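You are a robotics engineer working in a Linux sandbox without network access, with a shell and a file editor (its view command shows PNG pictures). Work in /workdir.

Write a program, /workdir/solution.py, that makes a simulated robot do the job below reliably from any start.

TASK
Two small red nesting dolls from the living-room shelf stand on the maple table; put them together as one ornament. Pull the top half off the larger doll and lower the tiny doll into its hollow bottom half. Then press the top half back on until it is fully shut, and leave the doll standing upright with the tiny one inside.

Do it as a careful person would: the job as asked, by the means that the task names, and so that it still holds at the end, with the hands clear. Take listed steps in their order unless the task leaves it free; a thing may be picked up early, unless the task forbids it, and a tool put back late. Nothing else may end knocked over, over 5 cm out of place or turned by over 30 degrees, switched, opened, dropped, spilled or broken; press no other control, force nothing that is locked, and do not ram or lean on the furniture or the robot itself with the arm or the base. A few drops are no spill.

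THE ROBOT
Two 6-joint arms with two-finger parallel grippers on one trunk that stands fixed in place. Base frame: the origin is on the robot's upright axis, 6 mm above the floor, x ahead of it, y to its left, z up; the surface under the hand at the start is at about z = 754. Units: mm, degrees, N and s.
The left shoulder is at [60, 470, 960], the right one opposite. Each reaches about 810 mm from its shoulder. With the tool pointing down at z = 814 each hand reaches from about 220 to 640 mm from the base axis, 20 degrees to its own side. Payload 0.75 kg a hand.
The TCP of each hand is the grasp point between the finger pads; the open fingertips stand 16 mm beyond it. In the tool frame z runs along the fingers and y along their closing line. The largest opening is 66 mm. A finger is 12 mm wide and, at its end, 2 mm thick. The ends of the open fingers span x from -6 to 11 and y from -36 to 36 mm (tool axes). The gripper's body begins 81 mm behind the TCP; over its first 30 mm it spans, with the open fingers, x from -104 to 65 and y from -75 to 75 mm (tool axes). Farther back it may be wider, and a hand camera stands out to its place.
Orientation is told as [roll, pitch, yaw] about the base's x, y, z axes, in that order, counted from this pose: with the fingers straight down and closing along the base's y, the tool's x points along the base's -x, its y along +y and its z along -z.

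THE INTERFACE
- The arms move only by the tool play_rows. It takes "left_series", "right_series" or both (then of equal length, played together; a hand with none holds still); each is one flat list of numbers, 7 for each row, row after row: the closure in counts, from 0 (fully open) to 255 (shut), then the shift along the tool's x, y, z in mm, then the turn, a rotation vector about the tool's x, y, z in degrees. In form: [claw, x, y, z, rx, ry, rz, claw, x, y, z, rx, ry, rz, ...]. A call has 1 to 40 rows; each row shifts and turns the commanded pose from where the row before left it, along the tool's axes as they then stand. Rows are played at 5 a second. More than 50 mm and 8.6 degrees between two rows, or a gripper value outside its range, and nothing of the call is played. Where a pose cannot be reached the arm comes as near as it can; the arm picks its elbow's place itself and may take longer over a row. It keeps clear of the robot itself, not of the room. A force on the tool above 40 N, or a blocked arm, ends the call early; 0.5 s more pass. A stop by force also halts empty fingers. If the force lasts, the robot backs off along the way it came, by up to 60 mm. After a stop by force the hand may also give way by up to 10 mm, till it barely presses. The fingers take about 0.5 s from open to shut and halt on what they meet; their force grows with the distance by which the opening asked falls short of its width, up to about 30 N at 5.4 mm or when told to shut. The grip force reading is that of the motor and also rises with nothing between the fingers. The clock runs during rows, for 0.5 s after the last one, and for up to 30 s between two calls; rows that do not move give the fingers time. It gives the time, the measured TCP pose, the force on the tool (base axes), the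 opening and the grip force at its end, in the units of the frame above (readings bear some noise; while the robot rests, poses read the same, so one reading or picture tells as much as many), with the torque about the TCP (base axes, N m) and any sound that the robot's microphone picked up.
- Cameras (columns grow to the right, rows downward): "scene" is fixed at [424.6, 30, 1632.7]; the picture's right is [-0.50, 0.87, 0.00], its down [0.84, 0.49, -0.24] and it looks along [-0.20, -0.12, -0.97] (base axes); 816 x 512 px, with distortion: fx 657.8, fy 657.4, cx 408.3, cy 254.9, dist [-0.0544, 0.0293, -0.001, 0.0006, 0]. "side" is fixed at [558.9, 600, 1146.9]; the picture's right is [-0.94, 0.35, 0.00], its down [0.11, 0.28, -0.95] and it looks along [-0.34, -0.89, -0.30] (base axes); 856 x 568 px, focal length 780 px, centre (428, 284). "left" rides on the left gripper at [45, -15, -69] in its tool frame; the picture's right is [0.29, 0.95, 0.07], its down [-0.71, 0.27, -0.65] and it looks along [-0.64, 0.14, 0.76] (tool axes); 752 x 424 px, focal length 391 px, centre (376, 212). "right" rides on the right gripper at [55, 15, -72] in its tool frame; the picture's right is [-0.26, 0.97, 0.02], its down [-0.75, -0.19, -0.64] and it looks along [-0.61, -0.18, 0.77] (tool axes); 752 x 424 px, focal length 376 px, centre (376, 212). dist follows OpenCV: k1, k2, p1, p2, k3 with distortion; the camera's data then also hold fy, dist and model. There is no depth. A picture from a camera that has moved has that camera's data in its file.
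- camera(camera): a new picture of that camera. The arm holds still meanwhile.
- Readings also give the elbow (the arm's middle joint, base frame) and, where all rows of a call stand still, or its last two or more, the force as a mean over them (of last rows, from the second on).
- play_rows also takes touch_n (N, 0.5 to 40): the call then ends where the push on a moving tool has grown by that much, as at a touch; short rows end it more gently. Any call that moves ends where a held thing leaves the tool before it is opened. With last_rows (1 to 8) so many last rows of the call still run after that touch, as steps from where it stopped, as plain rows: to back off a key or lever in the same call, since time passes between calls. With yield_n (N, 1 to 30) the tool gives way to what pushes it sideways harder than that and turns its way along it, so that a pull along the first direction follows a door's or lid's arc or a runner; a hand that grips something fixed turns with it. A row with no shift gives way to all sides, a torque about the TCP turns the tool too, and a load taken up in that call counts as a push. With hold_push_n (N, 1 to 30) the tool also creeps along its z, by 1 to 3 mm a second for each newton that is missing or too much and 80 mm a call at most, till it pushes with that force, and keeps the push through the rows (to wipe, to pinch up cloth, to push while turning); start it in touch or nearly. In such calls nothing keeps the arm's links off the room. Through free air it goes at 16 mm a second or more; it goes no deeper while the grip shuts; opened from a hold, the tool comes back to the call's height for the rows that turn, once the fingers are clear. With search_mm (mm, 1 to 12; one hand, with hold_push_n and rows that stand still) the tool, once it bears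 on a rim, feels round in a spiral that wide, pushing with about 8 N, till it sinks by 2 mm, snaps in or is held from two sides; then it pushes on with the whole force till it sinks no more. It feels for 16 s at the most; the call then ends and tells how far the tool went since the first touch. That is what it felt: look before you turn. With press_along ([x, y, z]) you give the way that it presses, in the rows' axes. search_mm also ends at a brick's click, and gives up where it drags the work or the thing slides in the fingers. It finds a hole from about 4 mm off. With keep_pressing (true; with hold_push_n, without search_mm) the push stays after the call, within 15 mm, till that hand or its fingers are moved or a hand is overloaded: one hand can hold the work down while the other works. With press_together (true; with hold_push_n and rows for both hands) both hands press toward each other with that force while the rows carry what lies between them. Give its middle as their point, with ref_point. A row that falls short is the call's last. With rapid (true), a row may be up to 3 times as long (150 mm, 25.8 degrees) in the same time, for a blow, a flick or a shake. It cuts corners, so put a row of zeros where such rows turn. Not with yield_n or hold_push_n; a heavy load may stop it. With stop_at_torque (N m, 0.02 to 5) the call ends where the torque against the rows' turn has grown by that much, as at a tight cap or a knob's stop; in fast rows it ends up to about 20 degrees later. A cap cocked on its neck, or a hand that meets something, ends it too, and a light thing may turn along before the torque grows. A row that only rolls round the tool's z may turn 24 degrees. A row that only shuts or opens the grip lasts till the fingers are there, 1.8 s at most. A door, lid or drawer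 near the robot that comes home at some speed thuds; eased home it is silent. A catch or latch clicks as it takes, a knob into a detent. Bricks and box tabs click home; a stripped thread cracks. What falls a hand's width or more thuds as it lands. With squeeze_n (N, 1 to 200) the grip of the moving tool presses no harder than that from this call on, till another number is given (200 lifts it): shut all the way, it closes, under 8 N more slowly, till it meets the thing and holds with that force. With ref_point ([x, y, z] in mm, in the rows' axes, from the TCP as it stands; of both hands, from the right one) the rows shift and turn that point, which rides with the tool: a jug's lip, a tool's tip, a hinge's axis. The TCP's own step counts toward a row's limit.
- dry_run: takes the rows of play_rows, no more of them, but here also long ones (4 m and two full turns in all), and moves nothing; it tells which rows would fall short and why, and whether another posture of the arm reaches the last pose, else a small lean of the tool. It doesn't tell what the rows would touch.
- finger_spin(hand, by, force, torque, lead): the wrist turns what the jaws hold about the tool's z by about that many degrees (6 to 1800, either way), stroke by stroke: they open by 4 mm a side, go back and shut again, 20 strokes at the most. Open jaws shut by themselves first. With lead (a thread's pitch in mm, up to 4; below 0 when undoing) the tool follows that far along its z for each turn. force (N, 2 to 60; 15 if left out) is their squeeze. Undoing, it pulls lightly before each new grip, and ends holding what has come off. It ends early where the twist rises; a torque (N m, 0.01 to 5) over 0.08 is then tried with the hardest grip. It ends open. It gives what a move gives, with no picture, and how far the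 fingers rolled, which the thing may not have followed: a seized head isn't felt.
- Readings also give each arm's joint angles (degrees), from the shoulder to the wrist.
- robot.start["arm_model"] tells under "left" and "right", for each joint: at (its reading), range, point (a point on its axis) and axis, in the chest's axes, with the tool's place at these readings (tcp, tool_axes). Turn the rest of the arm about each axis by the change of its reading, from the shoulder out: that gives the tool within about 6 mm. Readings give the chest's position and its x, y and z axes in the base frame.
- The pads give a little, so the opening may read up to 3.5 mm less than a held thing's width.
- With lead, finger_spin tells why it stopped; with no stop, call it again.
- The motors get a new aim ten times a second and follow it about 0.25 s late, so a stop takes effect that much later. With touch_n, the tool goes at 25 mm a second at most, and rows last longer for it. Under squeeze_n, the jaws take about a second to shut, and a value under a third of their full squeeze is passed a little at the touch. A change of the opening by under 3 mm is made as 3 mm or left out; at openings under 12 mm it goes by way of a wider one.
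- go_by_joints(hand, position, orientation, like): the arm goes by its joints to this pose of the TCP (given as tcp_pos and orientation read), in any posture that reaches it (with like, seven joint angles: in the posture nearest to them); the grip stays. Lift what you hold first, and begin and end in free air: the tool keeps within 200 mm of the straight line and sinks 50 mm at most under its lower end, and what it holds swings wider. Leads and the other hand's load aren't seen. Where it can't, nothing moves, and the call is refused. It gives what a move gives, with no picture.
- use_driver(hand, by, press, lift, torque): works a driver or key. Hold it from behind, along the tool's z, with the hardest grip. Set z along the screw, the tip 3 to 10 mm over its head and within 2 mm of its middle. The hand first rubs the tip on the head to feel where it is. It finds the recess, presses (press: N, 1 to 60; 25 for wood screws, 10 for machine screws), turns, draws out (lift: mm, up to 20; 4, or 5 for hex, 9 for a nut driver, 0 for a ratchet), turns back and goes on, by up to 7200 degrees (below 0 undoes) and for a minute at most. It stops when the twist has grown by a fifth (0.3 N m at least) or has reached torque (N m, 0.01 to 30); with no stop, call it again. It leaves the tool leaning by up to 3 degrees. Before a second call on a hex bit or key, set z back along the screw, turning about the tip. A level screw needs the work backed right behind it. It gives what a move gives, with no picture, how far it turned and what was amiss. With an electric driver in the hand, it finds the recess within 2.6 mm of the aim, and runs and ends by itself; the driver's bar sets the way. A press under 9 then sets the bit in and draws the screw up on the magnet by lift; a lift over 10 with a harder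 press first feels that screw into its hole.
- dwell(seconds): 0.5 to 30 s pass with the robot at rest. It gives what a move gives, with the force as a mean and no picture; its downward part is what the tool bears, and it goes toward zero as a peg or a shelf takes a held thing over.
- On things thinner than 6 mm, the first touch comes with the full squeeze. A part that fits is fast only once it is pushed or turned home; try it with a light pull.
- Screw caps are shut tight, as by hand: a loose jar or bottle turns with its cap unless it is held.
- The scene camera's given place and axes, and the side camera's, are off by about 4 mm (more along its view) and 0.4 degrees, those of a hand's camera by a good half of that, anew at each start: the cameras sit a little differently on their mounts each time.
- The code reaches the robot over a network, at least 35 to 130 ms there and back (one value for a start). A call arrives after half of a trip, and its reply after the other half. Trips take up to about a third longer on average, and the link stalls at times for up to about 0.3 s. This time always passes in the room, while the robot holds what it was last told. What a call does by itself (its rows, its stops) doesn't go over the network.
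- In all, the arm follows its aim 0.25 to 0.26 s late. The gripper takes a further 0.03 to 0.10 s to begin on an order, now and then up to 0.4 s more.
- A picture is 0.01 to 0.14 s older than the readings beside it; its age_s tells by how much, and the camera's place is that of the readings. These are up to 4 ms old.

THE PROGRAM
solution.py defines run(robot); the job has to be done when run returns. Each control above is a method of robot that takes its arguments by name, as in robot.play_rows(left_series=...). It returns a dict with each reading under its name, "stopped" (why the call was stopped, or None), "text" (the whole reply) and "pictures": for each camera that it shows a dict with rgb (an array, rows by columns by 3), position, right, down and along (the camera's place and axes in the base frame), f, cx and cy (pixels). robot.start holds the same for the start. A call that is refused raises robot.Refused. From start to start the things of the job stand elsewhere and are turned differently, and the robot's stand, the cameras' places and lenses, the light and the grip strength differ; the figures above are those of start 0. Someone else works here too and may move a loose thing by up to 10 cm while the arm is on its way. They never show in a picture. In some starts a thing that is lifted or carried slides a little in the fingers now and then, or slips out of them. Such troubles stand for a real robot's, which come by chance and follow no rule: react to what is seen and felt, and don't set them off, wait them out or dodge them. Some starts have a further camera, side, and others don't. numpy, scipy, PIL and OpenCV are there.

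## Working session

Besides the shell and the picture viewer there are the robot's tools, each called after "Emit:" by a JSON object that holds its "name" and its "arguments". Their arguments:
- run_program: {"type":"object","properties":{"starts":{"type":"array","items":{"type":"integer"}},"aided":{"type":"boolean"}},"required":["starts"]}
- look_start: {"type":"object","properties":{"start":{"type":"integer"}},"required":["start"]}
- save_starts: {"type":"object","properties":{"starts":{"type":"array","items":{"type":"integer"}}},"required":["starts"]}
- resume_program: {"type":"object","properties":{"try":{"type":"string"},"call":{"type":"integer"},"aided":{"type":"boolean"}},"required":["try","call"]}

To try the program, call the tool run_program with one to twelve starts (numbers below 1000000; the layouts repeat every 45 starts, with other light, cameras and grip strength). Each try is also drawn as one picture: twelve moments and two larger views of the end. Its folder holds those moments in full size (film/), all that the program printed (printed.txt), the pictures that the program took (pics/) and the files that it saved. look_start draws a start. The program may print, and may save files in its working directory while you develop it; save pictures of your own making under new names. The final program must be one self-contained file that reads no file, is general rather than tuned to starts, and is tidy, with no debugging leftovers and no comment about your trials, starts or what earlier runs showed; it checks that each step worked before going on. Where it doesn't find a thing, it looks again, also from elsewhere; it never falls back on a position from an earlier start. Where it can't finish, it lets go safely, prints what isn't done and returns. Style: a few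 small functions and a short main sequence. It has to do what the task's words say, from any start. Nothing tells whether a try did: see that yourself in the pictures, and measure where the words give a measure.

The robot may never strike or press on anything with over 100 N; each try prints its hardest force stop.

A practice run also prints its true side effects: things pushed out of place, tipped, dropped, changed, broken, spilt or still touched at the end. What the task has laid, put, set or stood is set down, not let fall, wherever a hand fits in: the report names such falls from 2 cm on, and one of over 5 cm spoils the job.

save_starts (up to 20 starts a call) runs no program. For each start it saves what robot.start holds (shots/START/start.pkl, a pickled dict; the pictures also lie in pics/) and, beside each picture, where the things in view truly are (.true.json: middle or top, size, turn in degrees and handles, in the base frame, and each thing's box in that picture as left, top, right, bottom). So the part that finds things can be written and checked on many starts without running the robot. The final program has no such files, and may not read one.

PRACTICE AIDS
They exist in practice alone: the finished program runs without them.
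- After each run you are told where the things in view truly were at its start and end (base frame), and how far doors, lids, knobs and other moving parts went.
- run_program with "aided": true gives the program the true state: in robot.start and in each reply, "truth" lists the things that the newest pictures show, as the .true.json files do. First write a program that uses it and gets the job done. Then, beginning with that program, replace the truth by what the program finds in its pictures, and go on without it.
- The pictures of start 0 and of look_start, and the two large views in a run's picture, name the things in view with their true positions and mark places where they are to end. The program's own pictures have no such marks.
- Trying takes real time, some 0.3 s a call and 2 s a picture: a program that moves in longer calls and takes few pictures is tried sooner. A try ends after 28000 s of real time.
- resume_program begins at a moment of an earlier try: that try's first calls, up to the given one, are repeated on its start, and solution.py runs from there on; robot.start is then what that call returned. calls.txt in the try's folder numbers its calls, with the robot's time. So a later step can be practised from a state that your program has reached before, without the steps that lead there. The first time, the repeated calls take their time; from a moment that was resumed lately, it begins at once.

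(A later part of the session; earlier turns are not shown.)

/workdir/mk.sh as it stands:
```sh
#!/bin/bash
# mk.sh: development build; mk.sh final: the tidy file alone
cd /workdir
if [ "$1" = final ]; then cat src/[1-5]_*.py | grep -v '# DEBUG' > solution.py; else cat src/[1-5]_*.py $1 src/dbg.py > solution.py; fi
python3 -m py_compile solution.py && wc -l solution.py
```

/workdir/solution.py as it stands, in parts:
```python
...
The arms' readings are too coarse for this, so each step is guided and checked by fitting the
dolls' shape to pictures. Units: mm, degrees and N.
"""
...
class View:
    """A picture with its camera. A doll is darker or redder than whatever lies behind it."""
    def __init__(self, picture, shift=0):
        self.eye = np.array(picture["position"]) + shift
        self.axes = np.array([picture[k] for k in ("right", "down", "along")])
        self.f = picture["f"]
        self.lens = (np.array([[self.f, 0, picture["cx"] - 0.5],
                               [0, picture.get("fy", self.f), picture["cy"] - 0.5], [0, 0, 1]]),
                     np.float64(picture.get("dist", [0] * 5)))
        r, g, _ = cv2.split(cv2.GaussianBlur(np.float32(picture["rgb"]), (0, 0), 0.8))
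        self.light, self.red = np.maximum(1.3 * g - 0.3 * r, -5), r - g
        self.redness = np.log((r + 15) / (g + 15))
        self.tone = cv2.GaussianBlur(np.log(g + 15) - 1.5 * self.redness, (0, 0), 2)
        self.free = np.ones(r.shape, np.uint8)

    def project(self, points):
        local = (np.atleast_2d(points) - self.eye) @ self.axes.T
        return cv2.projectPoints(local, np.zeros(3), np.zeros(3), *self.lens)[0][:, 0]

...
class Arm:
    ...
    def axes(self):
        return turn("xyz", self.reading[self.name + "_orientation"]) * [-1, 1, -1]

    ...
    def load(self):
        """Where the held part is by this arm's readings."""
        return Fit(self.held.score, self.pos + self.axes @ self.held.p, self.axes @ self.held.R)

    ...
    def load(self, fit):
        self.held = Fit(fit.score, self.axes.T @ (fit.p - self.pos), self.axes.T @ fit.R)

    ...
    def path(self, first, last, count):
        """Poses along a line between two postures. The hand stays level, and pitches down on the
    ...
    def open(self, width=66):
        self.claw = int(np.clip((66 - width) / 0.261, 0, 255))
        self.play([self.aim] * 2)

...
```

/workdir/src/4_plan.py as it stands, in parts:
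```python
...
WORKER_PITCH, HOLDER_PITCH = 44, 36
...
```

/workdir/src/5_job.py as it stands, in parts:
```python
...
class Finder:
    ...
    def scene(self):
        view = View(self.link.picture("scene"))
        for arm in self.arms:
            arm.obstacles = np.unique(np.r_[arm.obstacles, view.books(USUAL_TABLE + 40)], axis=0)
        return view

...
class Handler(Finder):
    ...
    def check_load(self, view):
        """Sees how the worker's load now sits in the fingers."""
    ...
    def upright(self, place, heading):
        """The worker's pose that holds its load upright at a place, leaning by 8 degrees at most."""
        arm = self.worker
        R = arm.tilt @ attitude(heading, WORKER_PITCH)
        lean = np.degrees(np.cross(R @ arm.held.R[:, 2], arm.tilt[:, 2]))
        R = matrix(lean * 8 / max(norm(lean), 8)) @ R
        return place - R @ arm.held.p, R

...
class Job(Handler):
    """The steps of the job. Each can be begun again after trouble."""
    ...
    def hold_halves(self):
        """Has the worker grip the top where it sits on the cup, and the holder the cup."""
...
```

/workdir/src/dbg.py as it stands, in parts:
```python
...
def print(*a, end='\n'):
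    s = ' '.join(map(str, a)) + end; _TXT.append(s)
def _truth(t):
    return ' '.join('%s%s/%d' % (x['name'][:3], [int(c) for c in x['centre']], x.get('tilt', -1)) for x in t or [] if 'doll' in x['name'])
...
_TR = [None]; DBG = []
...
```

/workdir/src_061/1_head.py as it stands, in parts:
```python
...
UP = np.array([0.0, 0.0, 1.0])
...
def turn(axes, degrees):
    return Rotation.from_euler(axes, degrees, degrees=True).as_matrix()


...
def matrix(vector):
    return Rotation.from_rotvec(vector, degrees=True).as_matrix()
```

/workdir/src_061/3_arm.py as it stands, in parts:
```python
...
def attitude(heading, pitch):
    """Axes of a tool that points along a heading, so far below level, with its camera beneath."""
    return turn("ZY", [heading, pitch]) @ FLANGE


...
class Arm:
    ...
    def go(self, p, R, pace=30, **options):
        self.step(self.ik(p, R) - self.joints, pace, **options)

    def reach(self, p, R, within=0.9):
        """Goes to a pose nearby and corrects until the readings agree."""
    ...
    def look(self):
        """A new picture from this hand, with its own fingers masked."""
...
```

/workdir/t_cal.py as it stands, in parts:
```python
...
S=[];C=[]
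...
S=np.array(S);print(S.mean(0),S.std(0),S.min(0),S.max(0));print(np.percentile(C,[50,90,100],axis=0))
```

Emit:
{"name": "run_program", "arguments": {"starts": [21,33,66,78,111,123], "aided": true}}

```text
start 21: the program ran to its end; ended at 767 s after 540 calls; force stops 0; side effects: none; picture: runs/070_start21/film.png
truly, at the start (base frame, mm): second smallest nesting doll middle [524.0, -723.0, 777.0], turned 52.0 degrees; smallest nesting doll middle [461.0, -798.0, 781.0], turned 155.0 degrees; top of the second smallest nesting doll middle [524.0, -723.0, 805.0], turned 52.0 degrees
truly, at the end (base frame, mm): second smallest nesting doll middle [510.0, -727.0, 777.0], turned 94.0 degrees; smallest nesting doll middle [461.0, -798.0, 781.0], turned 155.0 degrees
pop 109.1; snap 198.2; OK; pop 261.2; snap 340.6; OK; pop 417.8; snap 501.7; OK; pop 589.7; T: right camera does no; T: top half had fallen

start 33: the program ran to its end; ended at 514 s after 342 calls; force stops 1, the hardest at 40 N; side effects: none; picture: runs/070_start33/film.png
truly, at the start (base frame, mm): second smallest nesting doll middle [573.0, -672.0, 778.0], turned 48.0 degrees; smallest nesting doll middle [570.0, -616.0, 782.0], turned 149.0 degrees; poetry book middle [457.0, -1043.0, 796.0], turned 58.0 degrees; travel book middle [457.0, -1044.0, 775.0], turned 71.0 degrees
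truly, at the end (base frame, mm): second smallest nesting doll middle [581.0, -702.0, 778.0], turned 65.0 degrees; smallest nesting doll middle [570.0, -616.0, 782.0], turned 149.0 degrees
pop 87.6; snap 168.7; OK; pop 244.4; T: right camera does no; T: right camera does no; T: right camera does no; T: ped in row 7 (right

start 66: the program ran to its end; ended at 644 s after 492 calls; force stops 1, the hardest at 40 N; side effects: none; picture: runs/070_start66/film.png
truly, at the start (base frame, mm): second smallest nesting doll middle [524.0, -723.0, 777.0], turned 52.0 degrees; smallest nesting doll middle [461.0, -798.0, 781.0], turned 155.0 degrees
truly, at the end (base frame, mm): second smallest nesting doll middle [519.0, -716.0, 777.0], turned 50.0 degrees; smallest nesting doll middle [461.0, -798.0, 781.0], turned 155.0 degrees
T: top did not come off; pop 193.7; snap 271.9; OK; pop 315.8; snap 390.2; OK; pop 433.9; snap 507.9; OK; T: ped in row 13 (right

start 78: the program ran to its end; ended at 394 s after 232 calls; force stops 4, the hardest at 66 N; side effects: nesting doll tipped; nesting doll was pushed out of place; picture: runs/070_start78/film.png
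truly, at the start (base frame, mm): second smallest nesting doll middle [573.0, -672.0, 778.0], turned 48.0 degrees; smallest nesting doll middle [570.0, -616.0, 782.0], turned 149.0 degrees; top of the second smallest nesting doll middle [573.0, -672.0, 806.0], turned 48.0 degrees
truly, at the end (base frame, mm): second smallest nesting doll middle [719.0, -762.0, 779.0], turned -82.0 degrees; smallest nesting doll middle [570.0, -616.0, 782.0], turned 149.0 degrees
pop 78.9; T: top half has slid in; T: ped in row 1 (right ; T: ped in row 5 (right ; T: ped in row 5 (right ; T: ped in row 6 (right

start 111: the program ran to its end; ended at 420 s after 287 calls; force stops 0; side effects: none; picture: runs/070_start111/film.png
truly, at the start (base frame, mm): second smallest nesting doll middle [524.0, -723.0, 777.0], turned 52.0 degrees; smallest nesting doll middle [461.0, -798.0, 781.0], turned 155.0 degrees
truly, at the end (base frame, mm): second smallest nesting doll middle [517.0, -731.0, 777.0], turned 67.0 degrees; smallest nesting doll middle [461.0, -798.0, 781.0], turned 155.0 degrees
pop 48.0; snap 147.3; OK; pop 187.1; T: fingers have gripped; snap 196.1; pop 243.3; T: right camera does no; T: larger doll is not w; T: top half is not wher

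start 123: the program ran to its end; ended at 609 s after 407 calls; force stops 0; side effects: nesting doll tipped; nesting doll on the floor; nesting doll was pushed out of place; nesting doll was dropped, not set down; picture: runs/070_start123/film.png
truly, at the start (base frame, mm): second smallest nesting doll middle [573.0, -672.0, 778.0], turned 48.0 degrees; smallest nesting doll middle [570.0, -616.0, 782.0], turned 149.0 degrees; top of the second smallest nesting doll middle [573.0, -672.0, 806.0], turned 48.0 degrees
truly, at the end (base frame, mm): second smallest nesting doll middle [450.0, -604.0, 19.0], turned -170.0 degrees; smallest nesting doll middle [570.0, -616.0, 782.0], turned 149.0 degrees
pop 46.0; snap 147.7; OK; T: top half has slid in; pop, thud 294.8; thud, thud, thud, thud 297.3; thud, thud 299.1; T: top half had fallen ; T: top half had fallen ; T: her hand sees the to
```

```bash
cd /workdir && ./P 70
```

```text
== 070_start111
 12 - 1.5 [-1 2]; 13 POP 0.5 [0 6]; cup 0.79 [-3 -7 0] sec[519,-728,777]/0; p 15;OK
T: fingers have gripped; 12 - 3.7 [-2 2]; 13 - 1.9 [0 7]; 14 POP 1.3 [0 9];T: right camera does no;T: larger doll is not w;T: top half is not wher;
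== 070_start123
 12 POP 1.0 [-1 -2]; cup 0.75 [1 1 0] sec[574,-669,778]/0; p 15;OK
 12 - -1.8 [-10 1]; 13 - 2.9 [3 4]; 14 - -2.0 [-8 4]; 16 - 3.0 [2 2]; 17 - -3.8 [-3 2]; 19 - 1.5 [3 -1];T: top half has slid in;T: top half had fallen ;T: top half had fallen ;T: her hand sees the to;
== 070_start21/
 12 - 2.8 [-1 2]; 13 - 0.9 [0 6]; 14 - 2.2 [-3 0]; 16 - -1.9 [7 0]; 17 POP 2.7 [-4 0]; cup 0.71 [1 -2 0] sec[525,-723,777]/0; p 15;OK
 12 - 2.7 [-2 2]; 13 - 1.3 [0 5]; 14 POP 1.4 [0 4]; cup 0.72 [-4 0 0] sec[518,-723,777]/0; p 15;OK
 12 - 2.7 [-1 1]; 13 - 1.1 [0 5]; 14 POP 1.9 [-2 0]; cup 0.73 [0 -1 0] sec[515,-724,777]/0; p 15;OK
 12 - 2.2 [-1 1]; 13 - 1.1 [0 5]; 14 - 3.5 [-4 2]; 16 - 1.6 [0 6]; 17 POP 0.9 [0 8];T: right camera does no;T: top half had fallen ;
== 070_start33/
 12 - 1.8 [-1 1]; 13 - -1.9 [9 3]; 14 POP 1.9 [-2 0]; cup 0.63 [2 0 0] sec[573,-673,778]/0; p 15;OK
 12 - 0.9 [0 -1]; 13 - 3.9 [0 2]; 14 - 2.6 [-2 1]; 16 POP 0.3 [1 6];T: right camera does no;T: right camera does no;T: right camera does no;T: ped in row 7 (right ;
== 070_start66/
 12 - 1.5 [-1 0]; 13 - 1.3 [1 7]; 14 - -2.4 [-10 8]; 16 - 3.3 [3 0]; 17 - 1.1 [0 2]; 19 - 3.8 [2 0]; 20 - -2.9 [-7 1]; 22 - 2.0 [4 0]; cup 0.50 [1 0 14] sec[526,-720,792]/2;T: top did not come off; 12 POP 1.5 [-2 0]; cup 0.77 [1 1 0] sec[529,-717,777]/0; p 15;OK
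 12 POP 1.6 [-3 1]; cup 0.82 [1 0 -1] sec[527,-716,777]/0; p 15;OK
 12 POP 1.3 [-2 1]; cup 0.74 [0 0 0] sec[526,-716,777]/0; p 15;OK
 12 - 2.8 [-4 2]; 13 - 1.6 [0 4]; 14 - -2.1 [-10 5]; 16 - 1.7 [3 0]; 17 - 0.8 [1 1]; 19 - 1.9 [4 0];T: ped in row 13 (right;
== 070_start78/
 12 - -2.4 [-9 0]; 13 - 2.9 [2 -1];T: top half has slid in;T: ped in row 1 (right ;T: ped in row 5 (right ;T: ped in row 5 (right ;T: ped in row 6 (right ;
```

```bash
cd /workdir && python3 -c "
import cv2,glob
a=cv2.imread(glob.glob('shots/21/pics/*scene.png')[0]); b=cv2.imread(glob.glob('shots/33/pics/*scene.png')[0])
h=min(a.shape[0],b.shape[0]); import numpy as np
cv2.imwrite('pics/m.png',np.hstack([a[:h],b[:h]]))"; ls runs | sed 's/_.*//' | uniq -c | tail -32 | tr '\n' ' '; ls -d runs/*start{21,33,66,78,111,123} | tr '\n' ' '
```

```text
      1 039       4 040       1 041       1 042       1 043       1 044       1 045      12 046       8 047       1 048       1 049       1 050       4 051       3 052       8 053       9 054       1 055       3 056       6 057       6 058       6 059       4 060      12 061       3 062       6 063       4 064       4 065       3 066       3 067       4 068       4 069       6 070 runs/031_start21 runs/031_start33 runs/032_start33 runs/036_start33 runs/040_start21 runs/040_start33 runs/047_start33 runs/048_start33 runs/049_start33 runs/050_start33 runs/051_start21 runs/051_start33 runs/051_start66 runs/051_start78 runs/052_start21 runs/052_start33 runs/060_start111 runs/060_start123 runs/060_start21 runs/060_start78 runs/062_start111 runs/062_start123 runs/062_start21 runs/063_start111 runs/063_start123 runs/063_start21 runs/063_start33 runs/063_start66 runs/063_start78 runs/064_start111 runs/064_start123 runs/064_start21 runs/064_start66 runs/065_start111 runs/065_start123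 runs/065_start21 runs/065_start78 runs/066_start111 runs/066_start123 runs/066_start21 runs/067_start111 runs/067_start123 runs/067_start21 runs/068_start123 runs/068_start21 runs/068_start33 runs/068_start66 runs/069_start123 runs/069_start21 runs/069_start33 runs/069_start66 runs/070_start111 runs/070_start123 runs/070_start21 runs/070_start33 runs/070_start66 runs/070_start78 
```

View /workdir/pics/m.png

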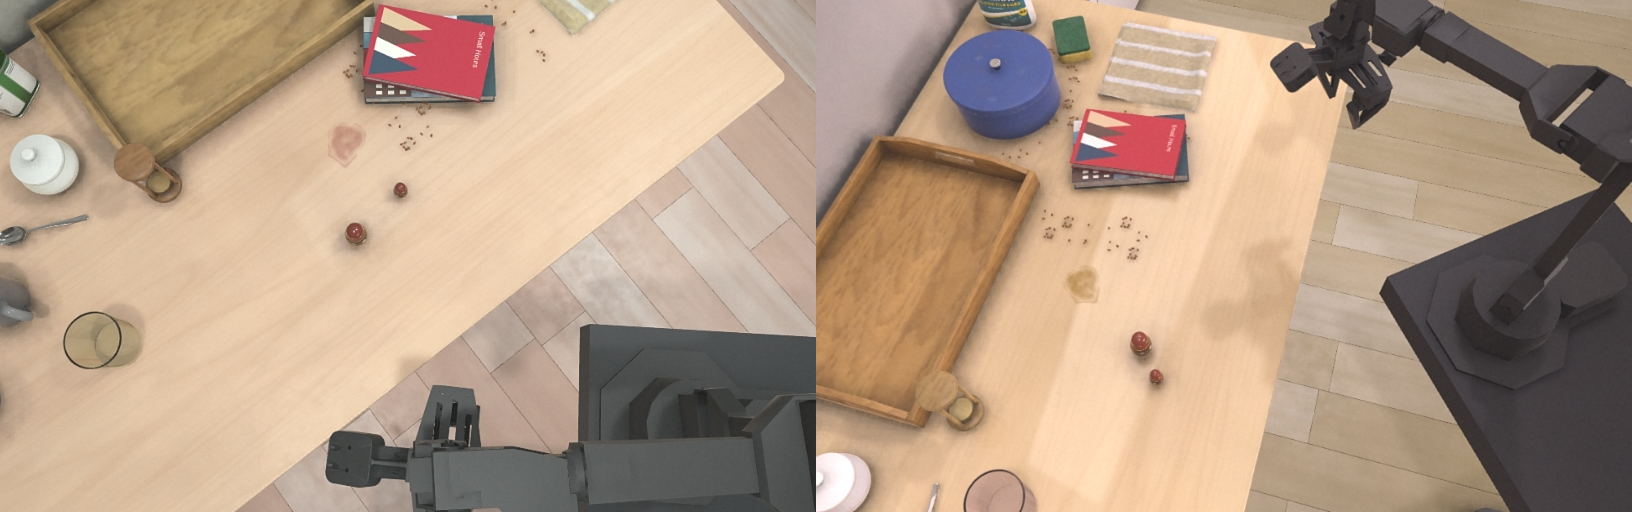

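```bash
cd /workdir && cat > t_top.py <<'EOF'
import pickle,cv2,numpy as np,sys
sys.path.insert(0,'.')
import solution as S
out=[]
for st,run in ((21,'070'),(33,'069')):
    d=pickle.load(open(f'shots/{st}/start.pkl','rb'))
    pics=[d['pictures'][k] for k in d['pictures'] if k!='side']
    L=pickle.load(open(f'runs/{run}_start{st}/log.pkl','rb'))
    pics+=[l['pic'] for l in L if 950<l['pic']['position'][2]<1300]
    X,Y=np.mgrid[900:0:-2,500:-1000:-2]
    P=np.c_[X.ravel(),Y.ravel(),np.full(X.size,762.)]
    img=np.zeros(X.shape+(3,),np.uint8)
    for p in pics[::-1]:
        v=S.View(p); uv=v.project(P).reshape(X.shape+(2,)).astype(np.float32)
        ok=(((P-v.eye)@v.axes[2])>50).reshape(X.shape)&(uv[...,0]>0)&(uv[...,1]>0)&(uv[...,0]<p['rgb'].shape[1]-1)&(uv[...,1]<p['rgb'].shape[0]-1)
        w=cv2.remap(np.uint8(p['rgb']),uv[...,0],uv[...,1],1); ok&=w.max(2)>70; img[ok]=w[ok]
    img=img[...,::-1].copy()
    for y in range(-900,500,100): cv2.putText(img,str(y//100),((500-y)//2,440),0,.4,(0,255,0)); cv2.line(img,((500-y)//2,0),((500-y)//2,450),(0,120,0))
    for x in range(100,900,100): cv2.putText(img,str(x//100),(0,(900-x)//2),0,.4,(0,255,0)); cv2.line(img,(0,(900-x)//2),(750,(900-x)//2),(0,120,0))
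    cv2.circle(img,(15,420),380,(255,0,0))
    out.append(img)
cv2.imwrite('pics/m.png',np.hstack(out))
EOF
python3 t_top.py
```

```text
(no output)
```

View /workdir/pics/m.png

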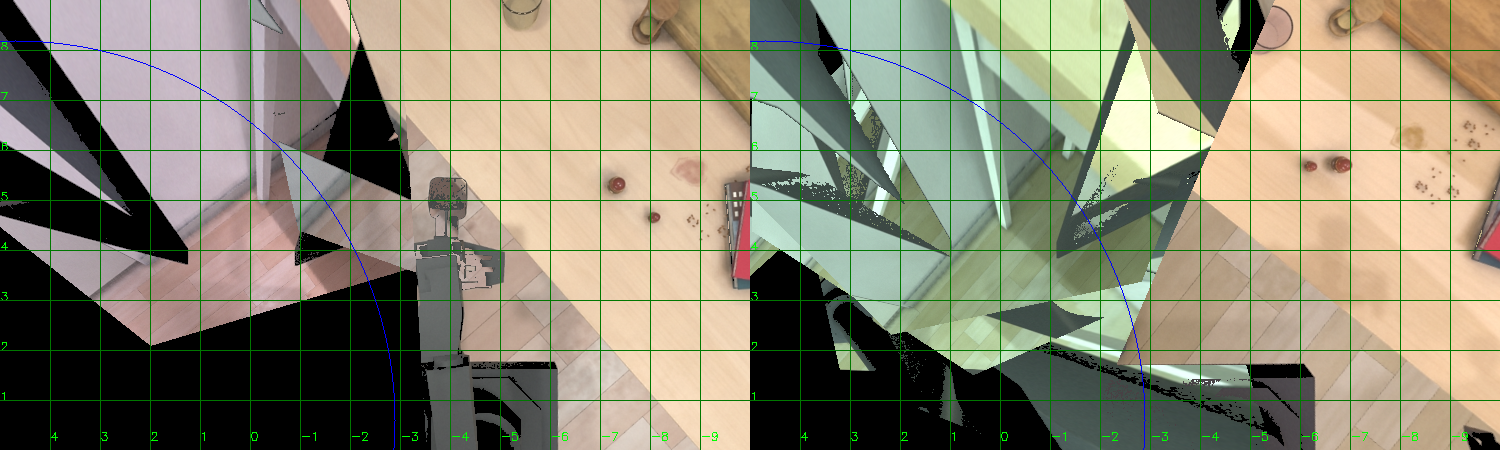

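```bash
cd /workdir && ls -lt --time-style=+%H:%M x_*.py t_*.py | head -12; ls runs/063_start21 runs/063_start21/* | head -12; for r in 062 063 064 066 067 068; do echo "=== $r"; for f in runs/${r}_start*/printed.txt; do cut -c1-260 $f | head -3; done; done
```

```text
-rw-r--r-- 1 agent agent 1284 06:27 t_top.py
-rw-r--r-- 1 agent agent  460 06:05 x_alone.py
-rw-r--r-- 1 agent agent 1176 05:36 x_pry.py
-rw-r--r-- 1 agent agent 1254 05:11 t_plan.py
-rw-r--r-- 1 agent agent 1122 04:59 t_near.py
-rw-r--r-- 1 agent agent  516 04:49 t_ly.py
-rw-r--r-- 1 agent agent 1053 03:32 t_mv.py
-rw-r--r-- 1 agent agent  676 03:20 t_head.py
-rw-r--r-- 1 agent agent   40 02:41 x_deaf.py
-rw-r--r-- 1 agent agent  387 02:34 t_obs.py
-rw-r--r-- 1 agent agent  533 02:22 x_lift.py
-rw-r--r-- 1 agent agent 1495 01:52 x_pop.py
runs/063_start21/calls.txt
runs/063_start21/film.png
runs/063_start21/log.pkl
runs/063_start21/log.txt
runs/063_start21/printed.txt
runs/063_start21/solution.py

runs/063_start21:
calls.txt
film
film.png
log.pkl
=== 062
e 32.4 sec[524, -727, 778]/7 sma[461, -798, 781]/0 top[524, -731, 806]/7; f 12 -10 True 32.4 sec[525, -722, 779]/12 sma[461, -798, 781]/0 top[527, -717, 806]/12; f 16 10 True 32.4 sec[524, -727, 778]/8 sma[461, -798, 781]/0 top[523, -731, 806]/8; f 16 -10 True
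rue 30.8 sec[570, -675, 779]/6 sma[570, -616, 782]/0 top[571, -678, 807]/6; f 12 -10 True 30.8 sec[569, -670, 780]/10 sma[570, -616, 782]/0 top[568, -666, 807]/10; f 16 10 True 31.2 sec[567, -673, 779]/4 sma[570, -616, 782]/0 top[568, -675, 807]/4; f 16 -10 Tr
.0 sec[523, -725, 779]/10 sma[461, -798, 781]/0 top[523, -730, 806]/10; f 12 -10 True 32.0 sec[524, -721, 778]/10 sma[461, -798, 781]/0 top[526, -716, 806]/10; f 16 10 True 32.0 sec[522, -725, 778]/10 sma[461, -798, 781]/0 top[521, -730, 806]/10; f 16 -10 True
=== 063
f 16 0 1 1 32.4; f 8 10 1 1 32.4; f 8 -10 1 1 32.4; f 12 10 1 1 32.4; pop 65.6; f 12 -10 1 0 32.4; end False sec[518, -725, 777]/0 sma[461, -798, 781]/0 top[527, -725, 826]/12
f 16 0 1 1 31.9; f 8 10 1 1 31.9; f 8 -10 1 1 31.9; pop 58.6; f 12 10 1 0 31.9; end False sec[571, -670, 778]/0 sma[570, -616, 782]/0 top[572, -669, 821]/2
f 16 0 1 1 31.3; f 8 10 1 1 31.3; f 8 -10 1 1 31.3; f 12 10 1 1 31.3; f 12 -10 1 1 31.1; f 16 10 1 1 31.3; f 16 -10 1 1 31.1; f 20 10 1 1 31.1; f 20 -10 1 1 31.1; end True sec[513, -726, 802]/31 sma[461, -798, 781]/0 top[528, -726, 827]/31
f 16 0 1 1 32.2; f 8 10 1 1 32.2; pop 56.1; f 8 -10 1 0 31.9; end False sec[576, -674, 778]/0 sma[570, -616, 782]/0 top[580, -674, 820]/8
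f 16 0 1 1 31.7; f 8 10 1 1 31.7; f 8 -10 1 1 31.7; f 12 10 1 1 32.0; f 12 -10 1 1 32.0; pop 66.4; f 16 10 1 0 32.2; end False sec[512, -714, 777]/0 sma[461, -798, 781]/0 top[529, -719, 826]/18
f 16 0 1 1 32.0; pop 49.6; f 8 10 1 0 32.0; end False sec[574, -675, 778]/0 sma[570, -616, 782]/0 top[575, -674, 822]/2
=== 064
pop 160.2; A5:0 B5:0 C5:0 D5:0 A8:3 B8:2 C8:4 D8:5 A11:3 B11:4 C11:4 D11:5 A14:8 B14:0 C14:11!10 end False sec[528, -724, 777]/0 sma[461, -798, 781]/0 top[528, -721, 830]/3
pop 143.0; A5:2 B5:0 C5:2 D5:3 A8:3 B8:2 C8:3 D8:3 A11:5 B11:0 C11:3 D11:3 A14:7!10 end False sec[579, -672, 778]/0 sma[570, -616, 782]/0 top[579, -676, 825]/4
pop 131.8; A5:1 B5:0 C5:0 D5:1 A8:1 B8:1 C8:1 D8:1 A11:1 B11:1 C11:1 D11:1 A14:10!10 end False sec[526, -721, 777]/0 sma[461, -798, 781]/0 top[529, -726, 832]/1
pop 115.1; A5:1 B5:0 C5:1 D5:1 A8:1 B8:1 C8:2 D8:2 A11:4 B11:3 C11:8!10 end False sec[523, -723, 777]/0 sma[461, -798, 781]/0 top[528, -716, 833]/4
=== 066
pop 28.6; snap 29.8; pop 41.5; snap 43.6; pop 57.8; snap 60.0; pop 68.5; snap 70.7; 8,0:w32.8 t0 -8,0:w32.4 t1 8,-3:w32.8 t0 14,0:w32.8 t0 -14,0:w33.1 t1 14,-3:w32.8 t5 20,0:w32.8 t4 end True sec[524, -719, 777]/0 sma[461, -798, 781]/0 top[524, -719, 805]/0
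pop 48.2; snap 51.1; 8,0:w32.7 t0 -8,0:w32.7 t1 8,-3:w32.7 t0 14,0:w32.7 t2 -14,0:w33.1 t1 14,-3:w32.7 t4 20,0:w32.3 t8 end True sec[568, -667, 778]/0 sma[570, -616, 782]/0 top[568, -667, 806]/0
pop 69.5; snap 71.7; pop 79.8; snap 82.3; 8,0:w32.9 t0 -8,0:w32.8 t0 8,-3:w32.8 t1 14,0:w32.4 t0 -14,0:w32.9 t2 14,-3:w32.9 t2 20,0:w32.4 t5 end True sec[527, -724, 777]/0 sma[461, -798, 781]/0 top[527, -724, 805]/0
=== 067
pop 83.4; 7,2:w32.4 11 g1 -7,2:w32.4 11 g0 7,1:w32.0 11 g0 -7,1:w32.4 00 g2 7,0:w32.4 00 g1 -7,0:w32.4 00 g2 7,-1:w32.4 00 g1 -7,-1:w32.4 00 g2 end False 51.5 sec[531, -730, 777]/0 sma[461, -798, 781]/0 top[531, -730, 806]/0
pop 139.3; snap 146.2; pop 154.8; snap 161.9; 7,2:w32.3 11 g0 -7,2:w31.9 11 g0 7,1:w31.9 11 g0 -7,1:w31.9 11 g0 7,0:w32.7 11 g0 -7,0:w32.3 00 g0 7,-1:w32.3 00 g0 -7,-1:w32.7 11 g0 end True 51.7 sec[569, -663, 778]/0 sma[570, -616, 782]/0 top[570, -663, 806]/0
pop 59.9; snap 67.2; 7,2:w32.4 00 g0 -7,2:w32.0 11 g0 7,1:w32.4 11 g1 -7,1:w33.3 11 g0 7,0:w32.6 11 g0 -7,0:w33.3 11 g1 7,-1:w32.6 11 g0 -7,-1:w33.1 11 g0 end True 52.0 sec[531, -726, 777]/0 sma[461, -798, 781]/0 top[531, -727, 805]/0
=== 068
```

```bash
cd /workdir && for r in 063_start21 064_start21; do awk '/^def run/{n++} n==2' runs/$r/solution.py | sed '/========/,$d'; done; ./L 64.21 | tail -22; for r in 051 052 060; do for f in runs/${r}_start*/printed.txt; do echo ${f:5:12} $(cut -c1-300 $f | head -3); done; done
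```

```text
def run(robot):
    job = Job(robot)
    job.find(DOLL, TINY)
    place = job.places[DOLL]
    job.adopt(make_plan(job.arms, place, job.places[TINY], MEETING_PLACES))
    heading = job.heading_for(DOLL, place)[1]
    job.take(job.worker, DOLL, place, heading)
    arm = job.worker
    seat, R, base = arm.pos, arm.axes, arm.load.p
    mid = base + 30 * UP
    for force, tilt in ((16, 0), (8, 10), (8, -10), (12, 10), (12, -10), (16, 10), (16, -10), (20, 10), (20, -10)):
        if not job.joined: break
        M = matrix(tilt * turn('z', heading)[:, 0])
        arm.go(mid + M @ (seat - mid), M @ R, 3, push=force, free=False)
        a = job.joined
        arm.go(seat + 2 * UP, R, 3, free=False)
        print('f', force, tilt, int(a), int(job.joined), arm.width)
    arm.go(seat + 15 * UP, R, 3, free=False)
    arm.look(); print('end', job.joined, _truth(_TR[0]))


def run(robot):
    job = Job(robot)
    job.find(DOLL, TINY)
    place = job.places[DOLL]
    job.adopt(make_plan(job.arms, place, job.places[TINY], MEETING_PLACES))
    heading = job.heading_for(DOLL, place)[1]
    job.take(job.worker, DOLL, place, heading)
    arm = job.worker
    fw, sd = turn('z', heading).T[:2]
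    out = []
    for force, (name, t0, s0, t1, s1) in product((5, 8, 11, 14, 17), (('A', 12, 0, 12, 0), ('B', 0, 8, 0, 12), ('C', 12, 0, 12, 10), ('D', 15, 0, 0, 0))):
        if not job.joined: break
        seat, R, base = arm.pos, arm.axes, arm.load.p
        mid = base + 30 * UP
        pose = lambda t, s, up=0: (mid + matrix(t * fw) @ (seat - mid) + s * sd + up * UP, matrix(t * fw) @ R)
        arm.go(*pose(t0, 0), 3, push=force, free=False)
        if s0: arm.go(*pose(t0, s0), 3, push=force, free=False)
        a = job.joined
        arm.go(*pose(t1, s1, 2 + t1 / 5), 3, free=False)
        b = job.joined
        if b:
            arm.reach(seat, R, 2)
        with suppress(Trouble): job.check_load(arm.look())
        lean = np.degrees(norm(np.cross(arm.load.R[:, 2], arm.tilt[:, 2])))
        out.append('%s%d:%d%s' % (name, force, lean, '' if job.joined else '!%d%d' % (a, b)))
        if lean > 5 and job.joined:
            job.grasp(arm, DOLL, arm.load._replace(R=arm.tilt), job.grip_for(arm, DOLL, heading), APPROACH[2:])
    arm.go(arm.pos + 15 * UP, R, 3, free=False)
    arm.look(); print(*out, 'end', job.joined, _truth(_TR[0]))


 > find larger doll tiny doll
 survey [465 -801 18] [529 -729 27] lar [528 -728] tin [464 -801]
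 plan 13.7 right [450.0 -80.0 760.0] 70 -80
 > take right larger doll [528.6 -728.6 760.0] -5
 caliper right 33.5 H 59.8
 caliper right 33.8 H 60.3
 light larger doll -0.9
 took H 60.3 w 32.2 bias [-8.0 7.0 -1.9]
 HEARD pop 131.8
A5:1 B5:0 C5:0 D5:1 A8:1 B8:1 C8:1 D8:1 A11:1 B11:1 C11:1 D11:1 A14:10!10 end False sec[526,-721,777]/0 sma[461,-798,781]/0 top[529,-726,832]/1
051_start21/ ouble: the larger doll is not where it was; Trouble: the larger doll is not where it was; Trouble: the larger doll is not where it was; Trouble: the larger doll is not where it was; Trouble: the larger doll is not where it was; Trouble: the larger doll is not where it was; Trouble: the larger doll i
051_start33/ pop 96.4; snap 231.5; Done: the doll stands shut, with the tiny one inside.
051_start66/ ed in row 28 (right hand): the held thing left the tool; thud, thud 287.6; Trouble: the top half is nowhere to be seen; Trouble: the top half is nowhere to be seen; Trouble: the top half is nowhere to be seen; Trouble: the top half is nowhere to be seen; Trouble: the top half is nowhere to be seen;
051_start78/ r; Trouble: the top half has slid in the right hand; Trouble: neither hand sees the top half at the bottom half; Trouble: neither hand sees the top half at the bottom half; Trouble: neither hand sees the top half at the bottom half; Trouble: stopped in row 18 (right hand): the held thing left the to
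052_start13/ pop 39.1; snap 40.2; pop 68.4; snap 70.5; pop 78.8; snap 79.8; pop 96.1; snap 108.0; H58,mF,h0-,h2-,h4L,w-4F,w-2-,w0F10,w1-
052_start21/ H60,m-,h0-,h2-,h4-,w-4-,w-2-,w0-,w1-
052_start33/ pop 116.8; snap 118.0; H60,m-,h0-,h2-,h4-,w-4-,w-2-,w0-,w1F
060_start111 pop 84.7; snap 287.6; Done: the doll stands shut, with the tiny one inside.
060_start123 is not where it was; Trouble: the bottom half is not where it was; Trouble: the bottom half is not where it was; Trouble: the bottom half is not where it was; Trouble: the bottom half is not where it was; Trouble: the bottom half is not where it was; Trouble: the bottom half is not where it was; Tr
060_start21/ om half; Trouble: the right hand cannot get to [452.0 -46.0 811.0]; Trouble: the top half has slid in the right hand; Trouble: the right hand cannot get to [ 522.0 -729.0 788.0]; Trouble: stopped in row 5 (right hand): the held thing left the tool; thud 951.7; Trouble: the top half is not where it
060_start78/ the held thing left the tool; Trouble: the top half is nowhere to be seen; Trouble: the top half is nowhere to be seen; Trouble: the top half is nowhere to be seen; Trouble: the top half is nowhere to be seen; Trouble: the top half is nowhere to be seen; Trouble: the top half is nowhere to be seen;
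```

```bash
cd /workdir && for r in 066_start21 067_start21; do awk '/^def run/{n++} n==2' runs/$r/solution.py | sed '/========/,$d'; done; cat x_pop.py; cat runs/052_start13/printed.txt | cut -c1-400; ./L 67.21 | tail -22;  ./L 67.21 'HEARD pop' 12
```

```text
def run(robot):
    job = Job(robot)
    job.find(DOLL, TINY)
    place = job.places[DOLL]
    job.adopt(make_plan(job.arms, place, job.places[TINY]))
    heading = job.heading_for(DOLL, place)[1]
    arm = job.worker
    fit = job.measure(arm, job.look_at(arm, DOLL, place, heading), attitude(heading, WORKER_PITCH))
    fw, sd = turn('z', heading).T[:2]
    out = []
    for roll, h in ((8, 0), (-8, 0), (8, -3), (14, 0), (-14, 0), (14, -3), (20, 0)):
        if not job.joined: break
        grip = Grip(TIP + (1, 0, -1), SEAM * job.size + h, matrix(roll * fw) @ attitude(heading, WORKER_PITCH))
        fit = job.close_in(arm, DOLL, fit, grip, APPROACH[2:])
        arm.shut(200); w = arm.width
        arm.look(); t = _truth(_TR[0]).split('/')[1].split()[0]
        arm.open(BELLY * job.size + 17)
        out.append('%d,%d:w%.1f t%s%s' % (roll, h, w, t, '' if job.joined else '!'))
        fit = job.see(arm, DOLL, fit, 10)
    arm.look(); print(*out, 'end', job.joined, _truth(_TR[0]))


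def run(robot):
    job = Job(robot)
    job.find(DOLL, TINY)
    place = job.places[DOLL]
    job.adopt(make_plan(job.arms, place, job.places[TINY]))
    heading = job.heading_for(DOLL, place)[1]
    arm = job.worker
    fit = job.measure(arm, job.look_at(arm, DOLL, place, heading), attitude(heading, WORKER_PITCH))
    fw, sd = turn('z', heading).T[:2]
    out = []
    for h, roll in product((2, 1, 0, -1), (7, -7)):
        grip = Grip(TIP + (1, 0, -1), SEAM * job.size + h, matrix(roll * fw) @ attitude(heading, WORKER_PITCH))
        fit = job.close_in(arm, DOLL, fit, grip, APPROACH[2:])
        arm.shut(200); w = arm.width; a = job.joined
        seat, R = arm.pos, arm.axes
        arm.go(seat + 10 * UP, R, 3); b = job.joined
        arm.look(); T = {x['name'][:3]: x for x in _TR[0] if 'doll' in x['name']}
        gap = T['top']['centre'][2] - T['sec']['centre'][2] - 28
        out.append('%d,%d:w%.1f %d%d g%d' % (roll, h, w, a, b, gap))
        if gap > 4: break
        arm.go(seat, R, 3, free=False); arm.bear(0)
        arm.open(BELLY * job.size + 17)
        fit = job.see(arm, DOLL, fit, 10)
    print(*out, 'end', job.joined, arm.width, _truth(_TR[0]))



def run(robot):
    job = Job(robot)
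    job.find(DOLL, TINY)
    place = job.places[DOLL]
    _, heading, arm = cheapest((*easiest_heading(a, place, job.others(DOLL), NOTHING), a) for a in job.arms)
    job.worker, job.holder = arm, job.arms[arm is job.arms[0]]
    fit = job.look_at(arm, DOLL, place, heading)
    R = attitude(heading, WORKER_PITCH)
    fit = job.measure(arm, fit, R)
    H = job.size
    out = ["H%.0f" % H]
    grips = [("m", Grip((4, 0, 10), 0.33 * H, R))]
    grips += [("h%d" % d, Grip(TIP - (0, 0, 0.7), 0.3 * H - 10.3 + d, attitude(heading, HOLDER_PITCH))) for d in (0, 2, 4)]
    grips += [("w%d" % d, Grip(TIP + (1, 0, -1), SEAM * H + d, R)) for d in (-4, -2, 0, 1)]
    for name, grip in grips:
        fit = job.close_in(arm, DOLL, fit, grip, APPROACH[2:])
        light = not job.joined
        arm.shut(200)
        out.append(name + ("L" if light else "F" if not job.joined else "-"))
        arm.open(BELLY * H + 17)
        fit = job.see(arm, DOLL, fit, 10)
        if not job.joined:
            fit = job.close_in(arm, DOLL, fit, Grip(TIP + (1, 0, -1), SEAM * H + 4.5, R), APPROACH[2:])
            arm.shut(200)
            for f in range(5, 31, 5):
                arm.bear(f)
                if job.joined: break
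            out[-1] += str(f) if job.joined else "X"
            arm.bear(0)
            arm.open(BELLY * H + 17)
            fit = job.see(arm, DOLL, fit, 10)
            job.joined = True
    print(" ".join(out).strip().replace(" ", ","))
pop 39.1; snap 40.2; pop 68.4; snap 70.5; pop 78.8; snap 79.8; pop 96.1; snap 108.0; H58,mF,h0-,h2-,h4L,w-4F,w-2-,w0F10,w1-
 > find larger doll tiny doll
 survey [465 -801 18] [529 -729 27] lar [528 -728] tin [464 -801]
 plan 15.0 right [528.6 -728.6 760.0] 0 180
 caliper right 32.8 H 58.5
 caliper right 33.8 H 60.3
 caliper right 33.8 H 60.3
 HEARD pop 59.9
 HEARD snap 67.2
7,2:w32.4 00 g0 -7,2:w32.0 11 g0 7,1:w32.4 11 g1 -7,1:w33.3 11 g0 7,0:w32.6 11 g0 -7,0:w33.3 11 g1 7,-1:w32.6 11 g0 -7,-1:w33.1 11 g0 end True 52.0 sec[531,-726,777]/0 sma[461,-798,781]/0 to
 HEARD pop 59.9
 . r 59.9 [517.7 -719.4 804.5] w 33.1 F [-3 3 6]
 . r 60.9 [517.4 -718.8 804.1] w 32.4 F [-5 4 5]
 . r 62.8 [517.4 -718.9 816.4] w 32.4 F [9 -5 -10]
 . pic 13 sec[525,-721,789]/0 sma[461,-798,781]/0 top[525,-721,817]/0
 . r 65.0 [517.2 -718.3 803.8] w 32.4 F [-11 7 7]
 . r 66.0 [517.5 -718.5 804.0] w 32.4 F [1 0 -2]
 HEARD snap 67.2
 . r 67.2 [518.0 -718.8 804.7] w 51.5 F [4 -3 -2]
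 . pic 14 sec[525,-721,777]/0 sma[461,-798,781]/0 top[525,-721,805]/0
 . fit larger doll 0.81 [521.3 -718.4 757.9] moved [0.6 2.6 -0.2] tilt [-2.2 1.1] H 60.3
 . r 68.6 [518.0 -718.8 804.7] w 51.5 F [5 -3 -2]
```

```bash
cd /workdir && cat > x_pry.py <<'EOF'
def run(robot):
    job = Job(robot)
    job.hold_halves()
    arm, heading, seam = job.worker, job.plan.heading, job.worker.load.p
    fw, sd = turn('z', heading).T[:2]
    out = []
    for (force, tilt, drag) in ((4, 36, 0), (4, 36, -8), (6, 36, -8), (8, 36, -8), (10, 36, -8), (12, 36, -8), (14, 36, -8), (16, 36, -8)):
        p, R = job.upright(seam, heading); M = matrix(tilt * fw)
        p, R = seam + M @ (p - seam) + 2 * UP, M @ R
        arm.reach(p + 5 * UP, R, 3)
        arm.go(p - 2 * UP, R, 3, push=force, free=False); a = job.joined
        if a: arm.go(p - 2 * UP + drag * sd, R, 2, push=force, free=False)
        b = job.joined
        arm.look(); t1 = _truth(_TR[0])
        arm.go(arm.pos + 2 * UP, R, 3, free=False); c = job.joined
        with suppress(Trouble): job.check_load(arm.look())
        print('   pried', force, '%d%d%d' % (a, b, c), '%.1f' % arm.tip_height, np.degrees(np.cross(UP, attitude(0, WORKER_PITCH) @ arm.held.R[:, 2]))[:2].astype(int), t1, _truth(_TR[0]))
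        if not c or arm.tip_height < -1: break
    arm.go(arm.pos + 12 * UP, R, 3)
    arm.look(); print('   pried end', job.joined, _truth(_TR[0]))
EOF
./mk.sh x_pry.py
```

```text
1392 solution.py
```

Emit:
{"name": "run_program", "arguments": {"starts": [21,78,66,123], "aided": true}}

```text
start 21: the program ran to its end; ended at 110 s after 92 calls; force stops 0; side effects: nesting doll tipped; nesting doll was pushed out of place; nesting doll/cap is still touched; picture: runs/071_start21/film.png
truly, at the start (base frame, mm): second smallest nesting doll middle [524.0, -723.0, 777.0], turned 52.0 degrees; smallest nesting doll middle [461.0, -798.0, 781.0], turned 155.0 degrees; top of the second smallest nesting doll middle [524.0, -723.0, 805.0], turned 52.0 degrees
truly, at the end (base frame, mm): second smallest nesting doll middle [496.0, -718.0, 778.0], turned 72.0 degrees; smallest nesting doll middle [461.0, -798.0, 781.0], turned 155.0 degrees; top of the second smallest nesting doll middle [522.0, -728.0, 800.0], turned 67.0 degrees; poetry book middle [429.0, -1021.0, 795.0], turned 82.0 degrees; travel book middle [429.0, -1021.0, 774.0], turned 94.0 degrees; tea timer middle [834.0, -787.0, 824.0], turned 41.0 degrees; tumbler middle [870.0, -537.0, 808.0], turned 91.0 degrees; wooden tray middle [797.0, -1065.0, 793.0], turned 41.0 degrees
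pop 104.7

start 78: the program ran to its end; ended at 60 s after 55 calls; force stops 0; side effects: nesting doll tipped; nesting doll was pushed out of place; picture: runs/071_start78/film.png
truly, at the start (base frame, mm): second smallest nesting doll middle [573.0, -672.0, 778.0], turned 48.0 degrees; smallest nesting doll middle [570.0, -616.0, 782.0], turned 149.0 degrees; top of the second smallest nesting doll middle [573.0, -672.0, 806.0], turned 48.0 degrees
truly, at the end (base frame, mm): second smallest nesting doll middle [520.0, -635.0, 782.0], turned -132.0 degrees; smallest nesting doll middle [572.0, -614.0, 782.0], turned 145.0 degrees; top of the second smallest nesting doll middle [521.0, -662.0, 777.0], turned -133.0 degrees; tea timer middle [856.0, -686.0, 825.0], turned 44.0 degrees; tumbler middle [827.0, -521.0, 809.0], turned 1.0 degrees; poetry book middle [457.0, -1043.0, 796.0], turned 58.0 degrees; travel book middle [457.0, -1044.0, 775.0], turned 71.0 degrees; teaspoon middle [951.0, -538.0, 770.0], turned 63.0 degrees; wooden tray middle [897.0, -965.0, 794.0], turned 51.0 degrees
   File "solution.py", line 454, in go;   File "solution.py", line 441, in step;   File "solution.py", line 1351, in <lambda>;   File "solution.py", line 1353, in _play;   File "solution.py", line 410, in play;   File "solution.py", line 1351, in <lambda>;   File "solution.py", line 1358, in _call;   File "solution.py", line 315, in call; <run_path>.Trouble: stopped in row 2 (right hand): the held thing left the tool

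start 66: the program ran to its end; ended at 99 s after 85 calls; force stops 0; side effects: nesting doll tipped; nesting doll was pushed out of place; nesting doll/cap is still touched; picture: runs/071_start66/film.png
truly, at the start (base frame, mm): second smallest nesting doll middle [524.0, -723.0, 777.0], turned 52.0 degrees; smallest nesting doll middle [461.0, -798.0, 781.0], turned 155.0 degrees
truly, at the end (base frame, mm): second smallest nesting doll middle [493.0, -715.0, 796.0], turned 82.0 degrees; smallest nesting doll middle [461.0, -798.0, 781.0], turned 156.0 degrees; top of the second smallest nesting doll middle [521.0, -719.0, 793.0], turned 82.0 degrees; poetry book middle [429.0, -1021.0, 795.0], turned 82.0 degrees; travel book middle [429.0, -1021.0, 774.0], turned 94.0 degrees; tea timer middle [834.0, -787.0, 824.0], turned 41.0 degrees; tumbler middle [870.0, -537.0, 808.0], turned 91.0 degrees; wooden tray middle [797.0, -1065.0, 793.0], turned 41.0 degrees

start 123: the program ran to its end; ended at 110 s after 93 calls; force stops 0; side effects: nesting doll tipped; nesting doll was pushed out of place; nesting doll/cap is still touched; picture: runs/071_start123/film.png
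truly, at the start (base frame, mm): second smallest nesting doll middle [573.0, -672.0, 778.0], turned 48.0 degrees; smallest nesting doll middle [570.0, -616.0, 782.0], turned 149.0 degrees; top of the second smallest nesting doll middle [573.0, -672.0, 806.0], turned 48.0 degrees
truly, at the end (base frame, mm): second smallest nesting doll middle [540.0, -668.0, 779.0], turned 89.0 degrees; smallest nesting doll middle [570.0, -616.0, 782.0], turned 149.0 degrees; top of the second smallest nesting doll middle [574.0, -666.0, 798.0], turned 85.0 degrees; tea timer middle [856.0, -686.0, 825.0], turned 44.0 degrees; tumbler middle [827.0, -521.0, 809.0], turned 1.0 degrees; poetry book middle [457.0, -1043.0, 796.0], turned 58.0 degrees; travel book middle [457.0, -1043.0, 775.0], turned 71.0 degrees; teaspoon middle [951.0, -538.0, 770.0], turned 63.0 degrees; wooden tray middle [897.0, -965.0, 794.0], turned 51.0 degrees
pop 104.8
```

```bash
cd /workdir && for f in runs/071*/log.txt; do echo $f; grep pried $f | sed 's/ sma\[[^/]*\/[0-9]*//g; s/, /,/g; s/pried//; s/  */ /g'; done
```

```text
runs/071_start123/log.txt
 4 111 3.0 [1 1] sec[570,-665,782]/35 top[572,-681,805]/35 sec[569,-665,782]/36 top[571,-681,805]/36
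 4 111 2.9 [1 2] sec[573,-667,782]/36 top[575,-683,805]/35 sec[575,-665,782]/35 top[577,-681,805]/35
 6 111 3.0 [0 4] sec[571,-665,782]/36 top[574,-681,805]/36 sec[573,-666,782]/36 top[576,-682,805]/35
 8 111 3.0 [1 8] sec[569,-664,782]/38 top[574,-681,805]/38 sec[569,-665,782]/37 top[573,-681,805]/37
 10 111 2.8 [ 1 14] sec[567,-664,782]/39 top[573,-681,804]/39 sec[568,-663,784]/37 top[574,-679,806]/37
 12 111 2.8 [ 1 14] sec[564,-663,782]/42 top[575,-679,803]/42 sec[567,-665,782]/42 top[579,-679,803]/42
 14 111 2.8 [ 1 14] sec[559,-664,782]/51 top[577,-677,799]/51 sec[560,-662,783]/51 top[579,-674,801]/51
 16 100 2.8 [ 1 14] sec[542,-668,779]/87 top[573,-667,783]/79 sec[540,-668,779]/76 top[574,-667,786]/77
 end False sec[540,-668,779]/76 top[574,-666,798]/77
runs/071_start21/log.txt
 4 111 3.4 [0 2] sec[525,-713,781]/36 top[526,-730,804]/36 sec[526,-714,784]/36 top[527,-730,807]/36
 4 111 3.4 [1 5] sec[525,-715,781]/38 top[526,-733,803]/38 sec[525,-717,783]/36 top[527,-734,806]/36
 6 111 3.2 [1 9] sec[523,-716,781]/38 top[526,-733,803]/38 sec[525,-717,784]/37 top[528,-733,806]/37
 8 111 3.0 [ 2 13] sec[521,-715,781]/40 top[525,-732,803]/40 sec[521,-715,783]/39 top[525,-732,805]/39
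 10 111 2.9 [ 3 22] sec[519,-713,781]/43 top[526,-731,802]/43 sec[520,-714,783]/42 top[528,-731,804]/42
 12 111 -0.6 [ 4 23] sec[516,-713,781]/48 top[527,-730,800]/48 sec[517,-714,783]/47 top[529,-731,802]/47
 14 111 -0.6 [ 4 23] sec[505,-712,780]/58 top[523,-729,795]/58 sec[506,-713,782]/57 top[523,-729,797]/57
 16 100 -0.6 [ 4 23] sec[493,-715,777]/78 top[520,-726,784]/76 sec[494,-716,778]/73 top[522,-728,787]/74
 end False sec[496,-718,778]/76 top[522,-728,800]/73
runs/071_start66/log.txt
 4 111 2.5 [0 5] sec[523,-712,781]/37 top[525,-729,803]/37 sec[523,-713,782]/36 top[525,-730,805]/36
 4 111 3.1 [1 9] sec[523,-715,781]/39 top[526,-733,803]/39 sec[524,-715,784]/38 top[526,-732,806]/38
 6 111 2.8 [ 2 14] sec[521,-714,781]/40 top[524,-731,803]/40 sec[521,-714,784]/38 top[525,-731,806]/38
 8 111 3.0 [ 2 18] sec[520,-711,781]/44 top[527,-730,801]/44 sec[520,-711,782]/41 top[527,-728,804]/41
 10 111 3.0 [ 4 25] sec[517,-712,781]/48 top[528,-730,800]/48 sec[519,-714,782]/46 top[530,-731,802]/46
 12 111 3.0 [ 4 25] sec[513,-713,780]/58 top[529,-730,795]/57 sec[513,-715,781]/55 top[530,-731,797]/55
 14 111 3.0 [ 4 25] sec[493,-713,779]/93 top[520,-718,778]/93 sec[494,-714,781]/91 top[521,-720,780]/91
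 16 111 3.0 [ 4 25] sec[492,-714,780]/98 top[520,-717,776]/98 sec[493,-714,782]/95 top[520,-719,780]/95
 end True sec[493,-715,796]/95 top[521,-719,793]/95
runs/071_start78/log.txt
 4 111 3.1 [0 3] sec[567,-667,782]/36 top[572,-683,805]/36 sec[567,-666,783]/36 top[572,-682,806]/36
 4 111 3.4 [0 7] sec[570,-669,782]/38 top[575,-685,805]/38 sec[570,-669,782]/36 top[576,-684,805]/36
 6 111 4.4 [ 2 12] sec[568,-667,782]/40 top[574,-684,804]/40 sec[568,-667,782]/38 top[575,-683,805]/38
 8 111 5.1 [ 4 15] sec[563,-668,782]/45 top[572,-685,802]/44 sec[564,-667,783]/42 top[573,-683,803]/42
```

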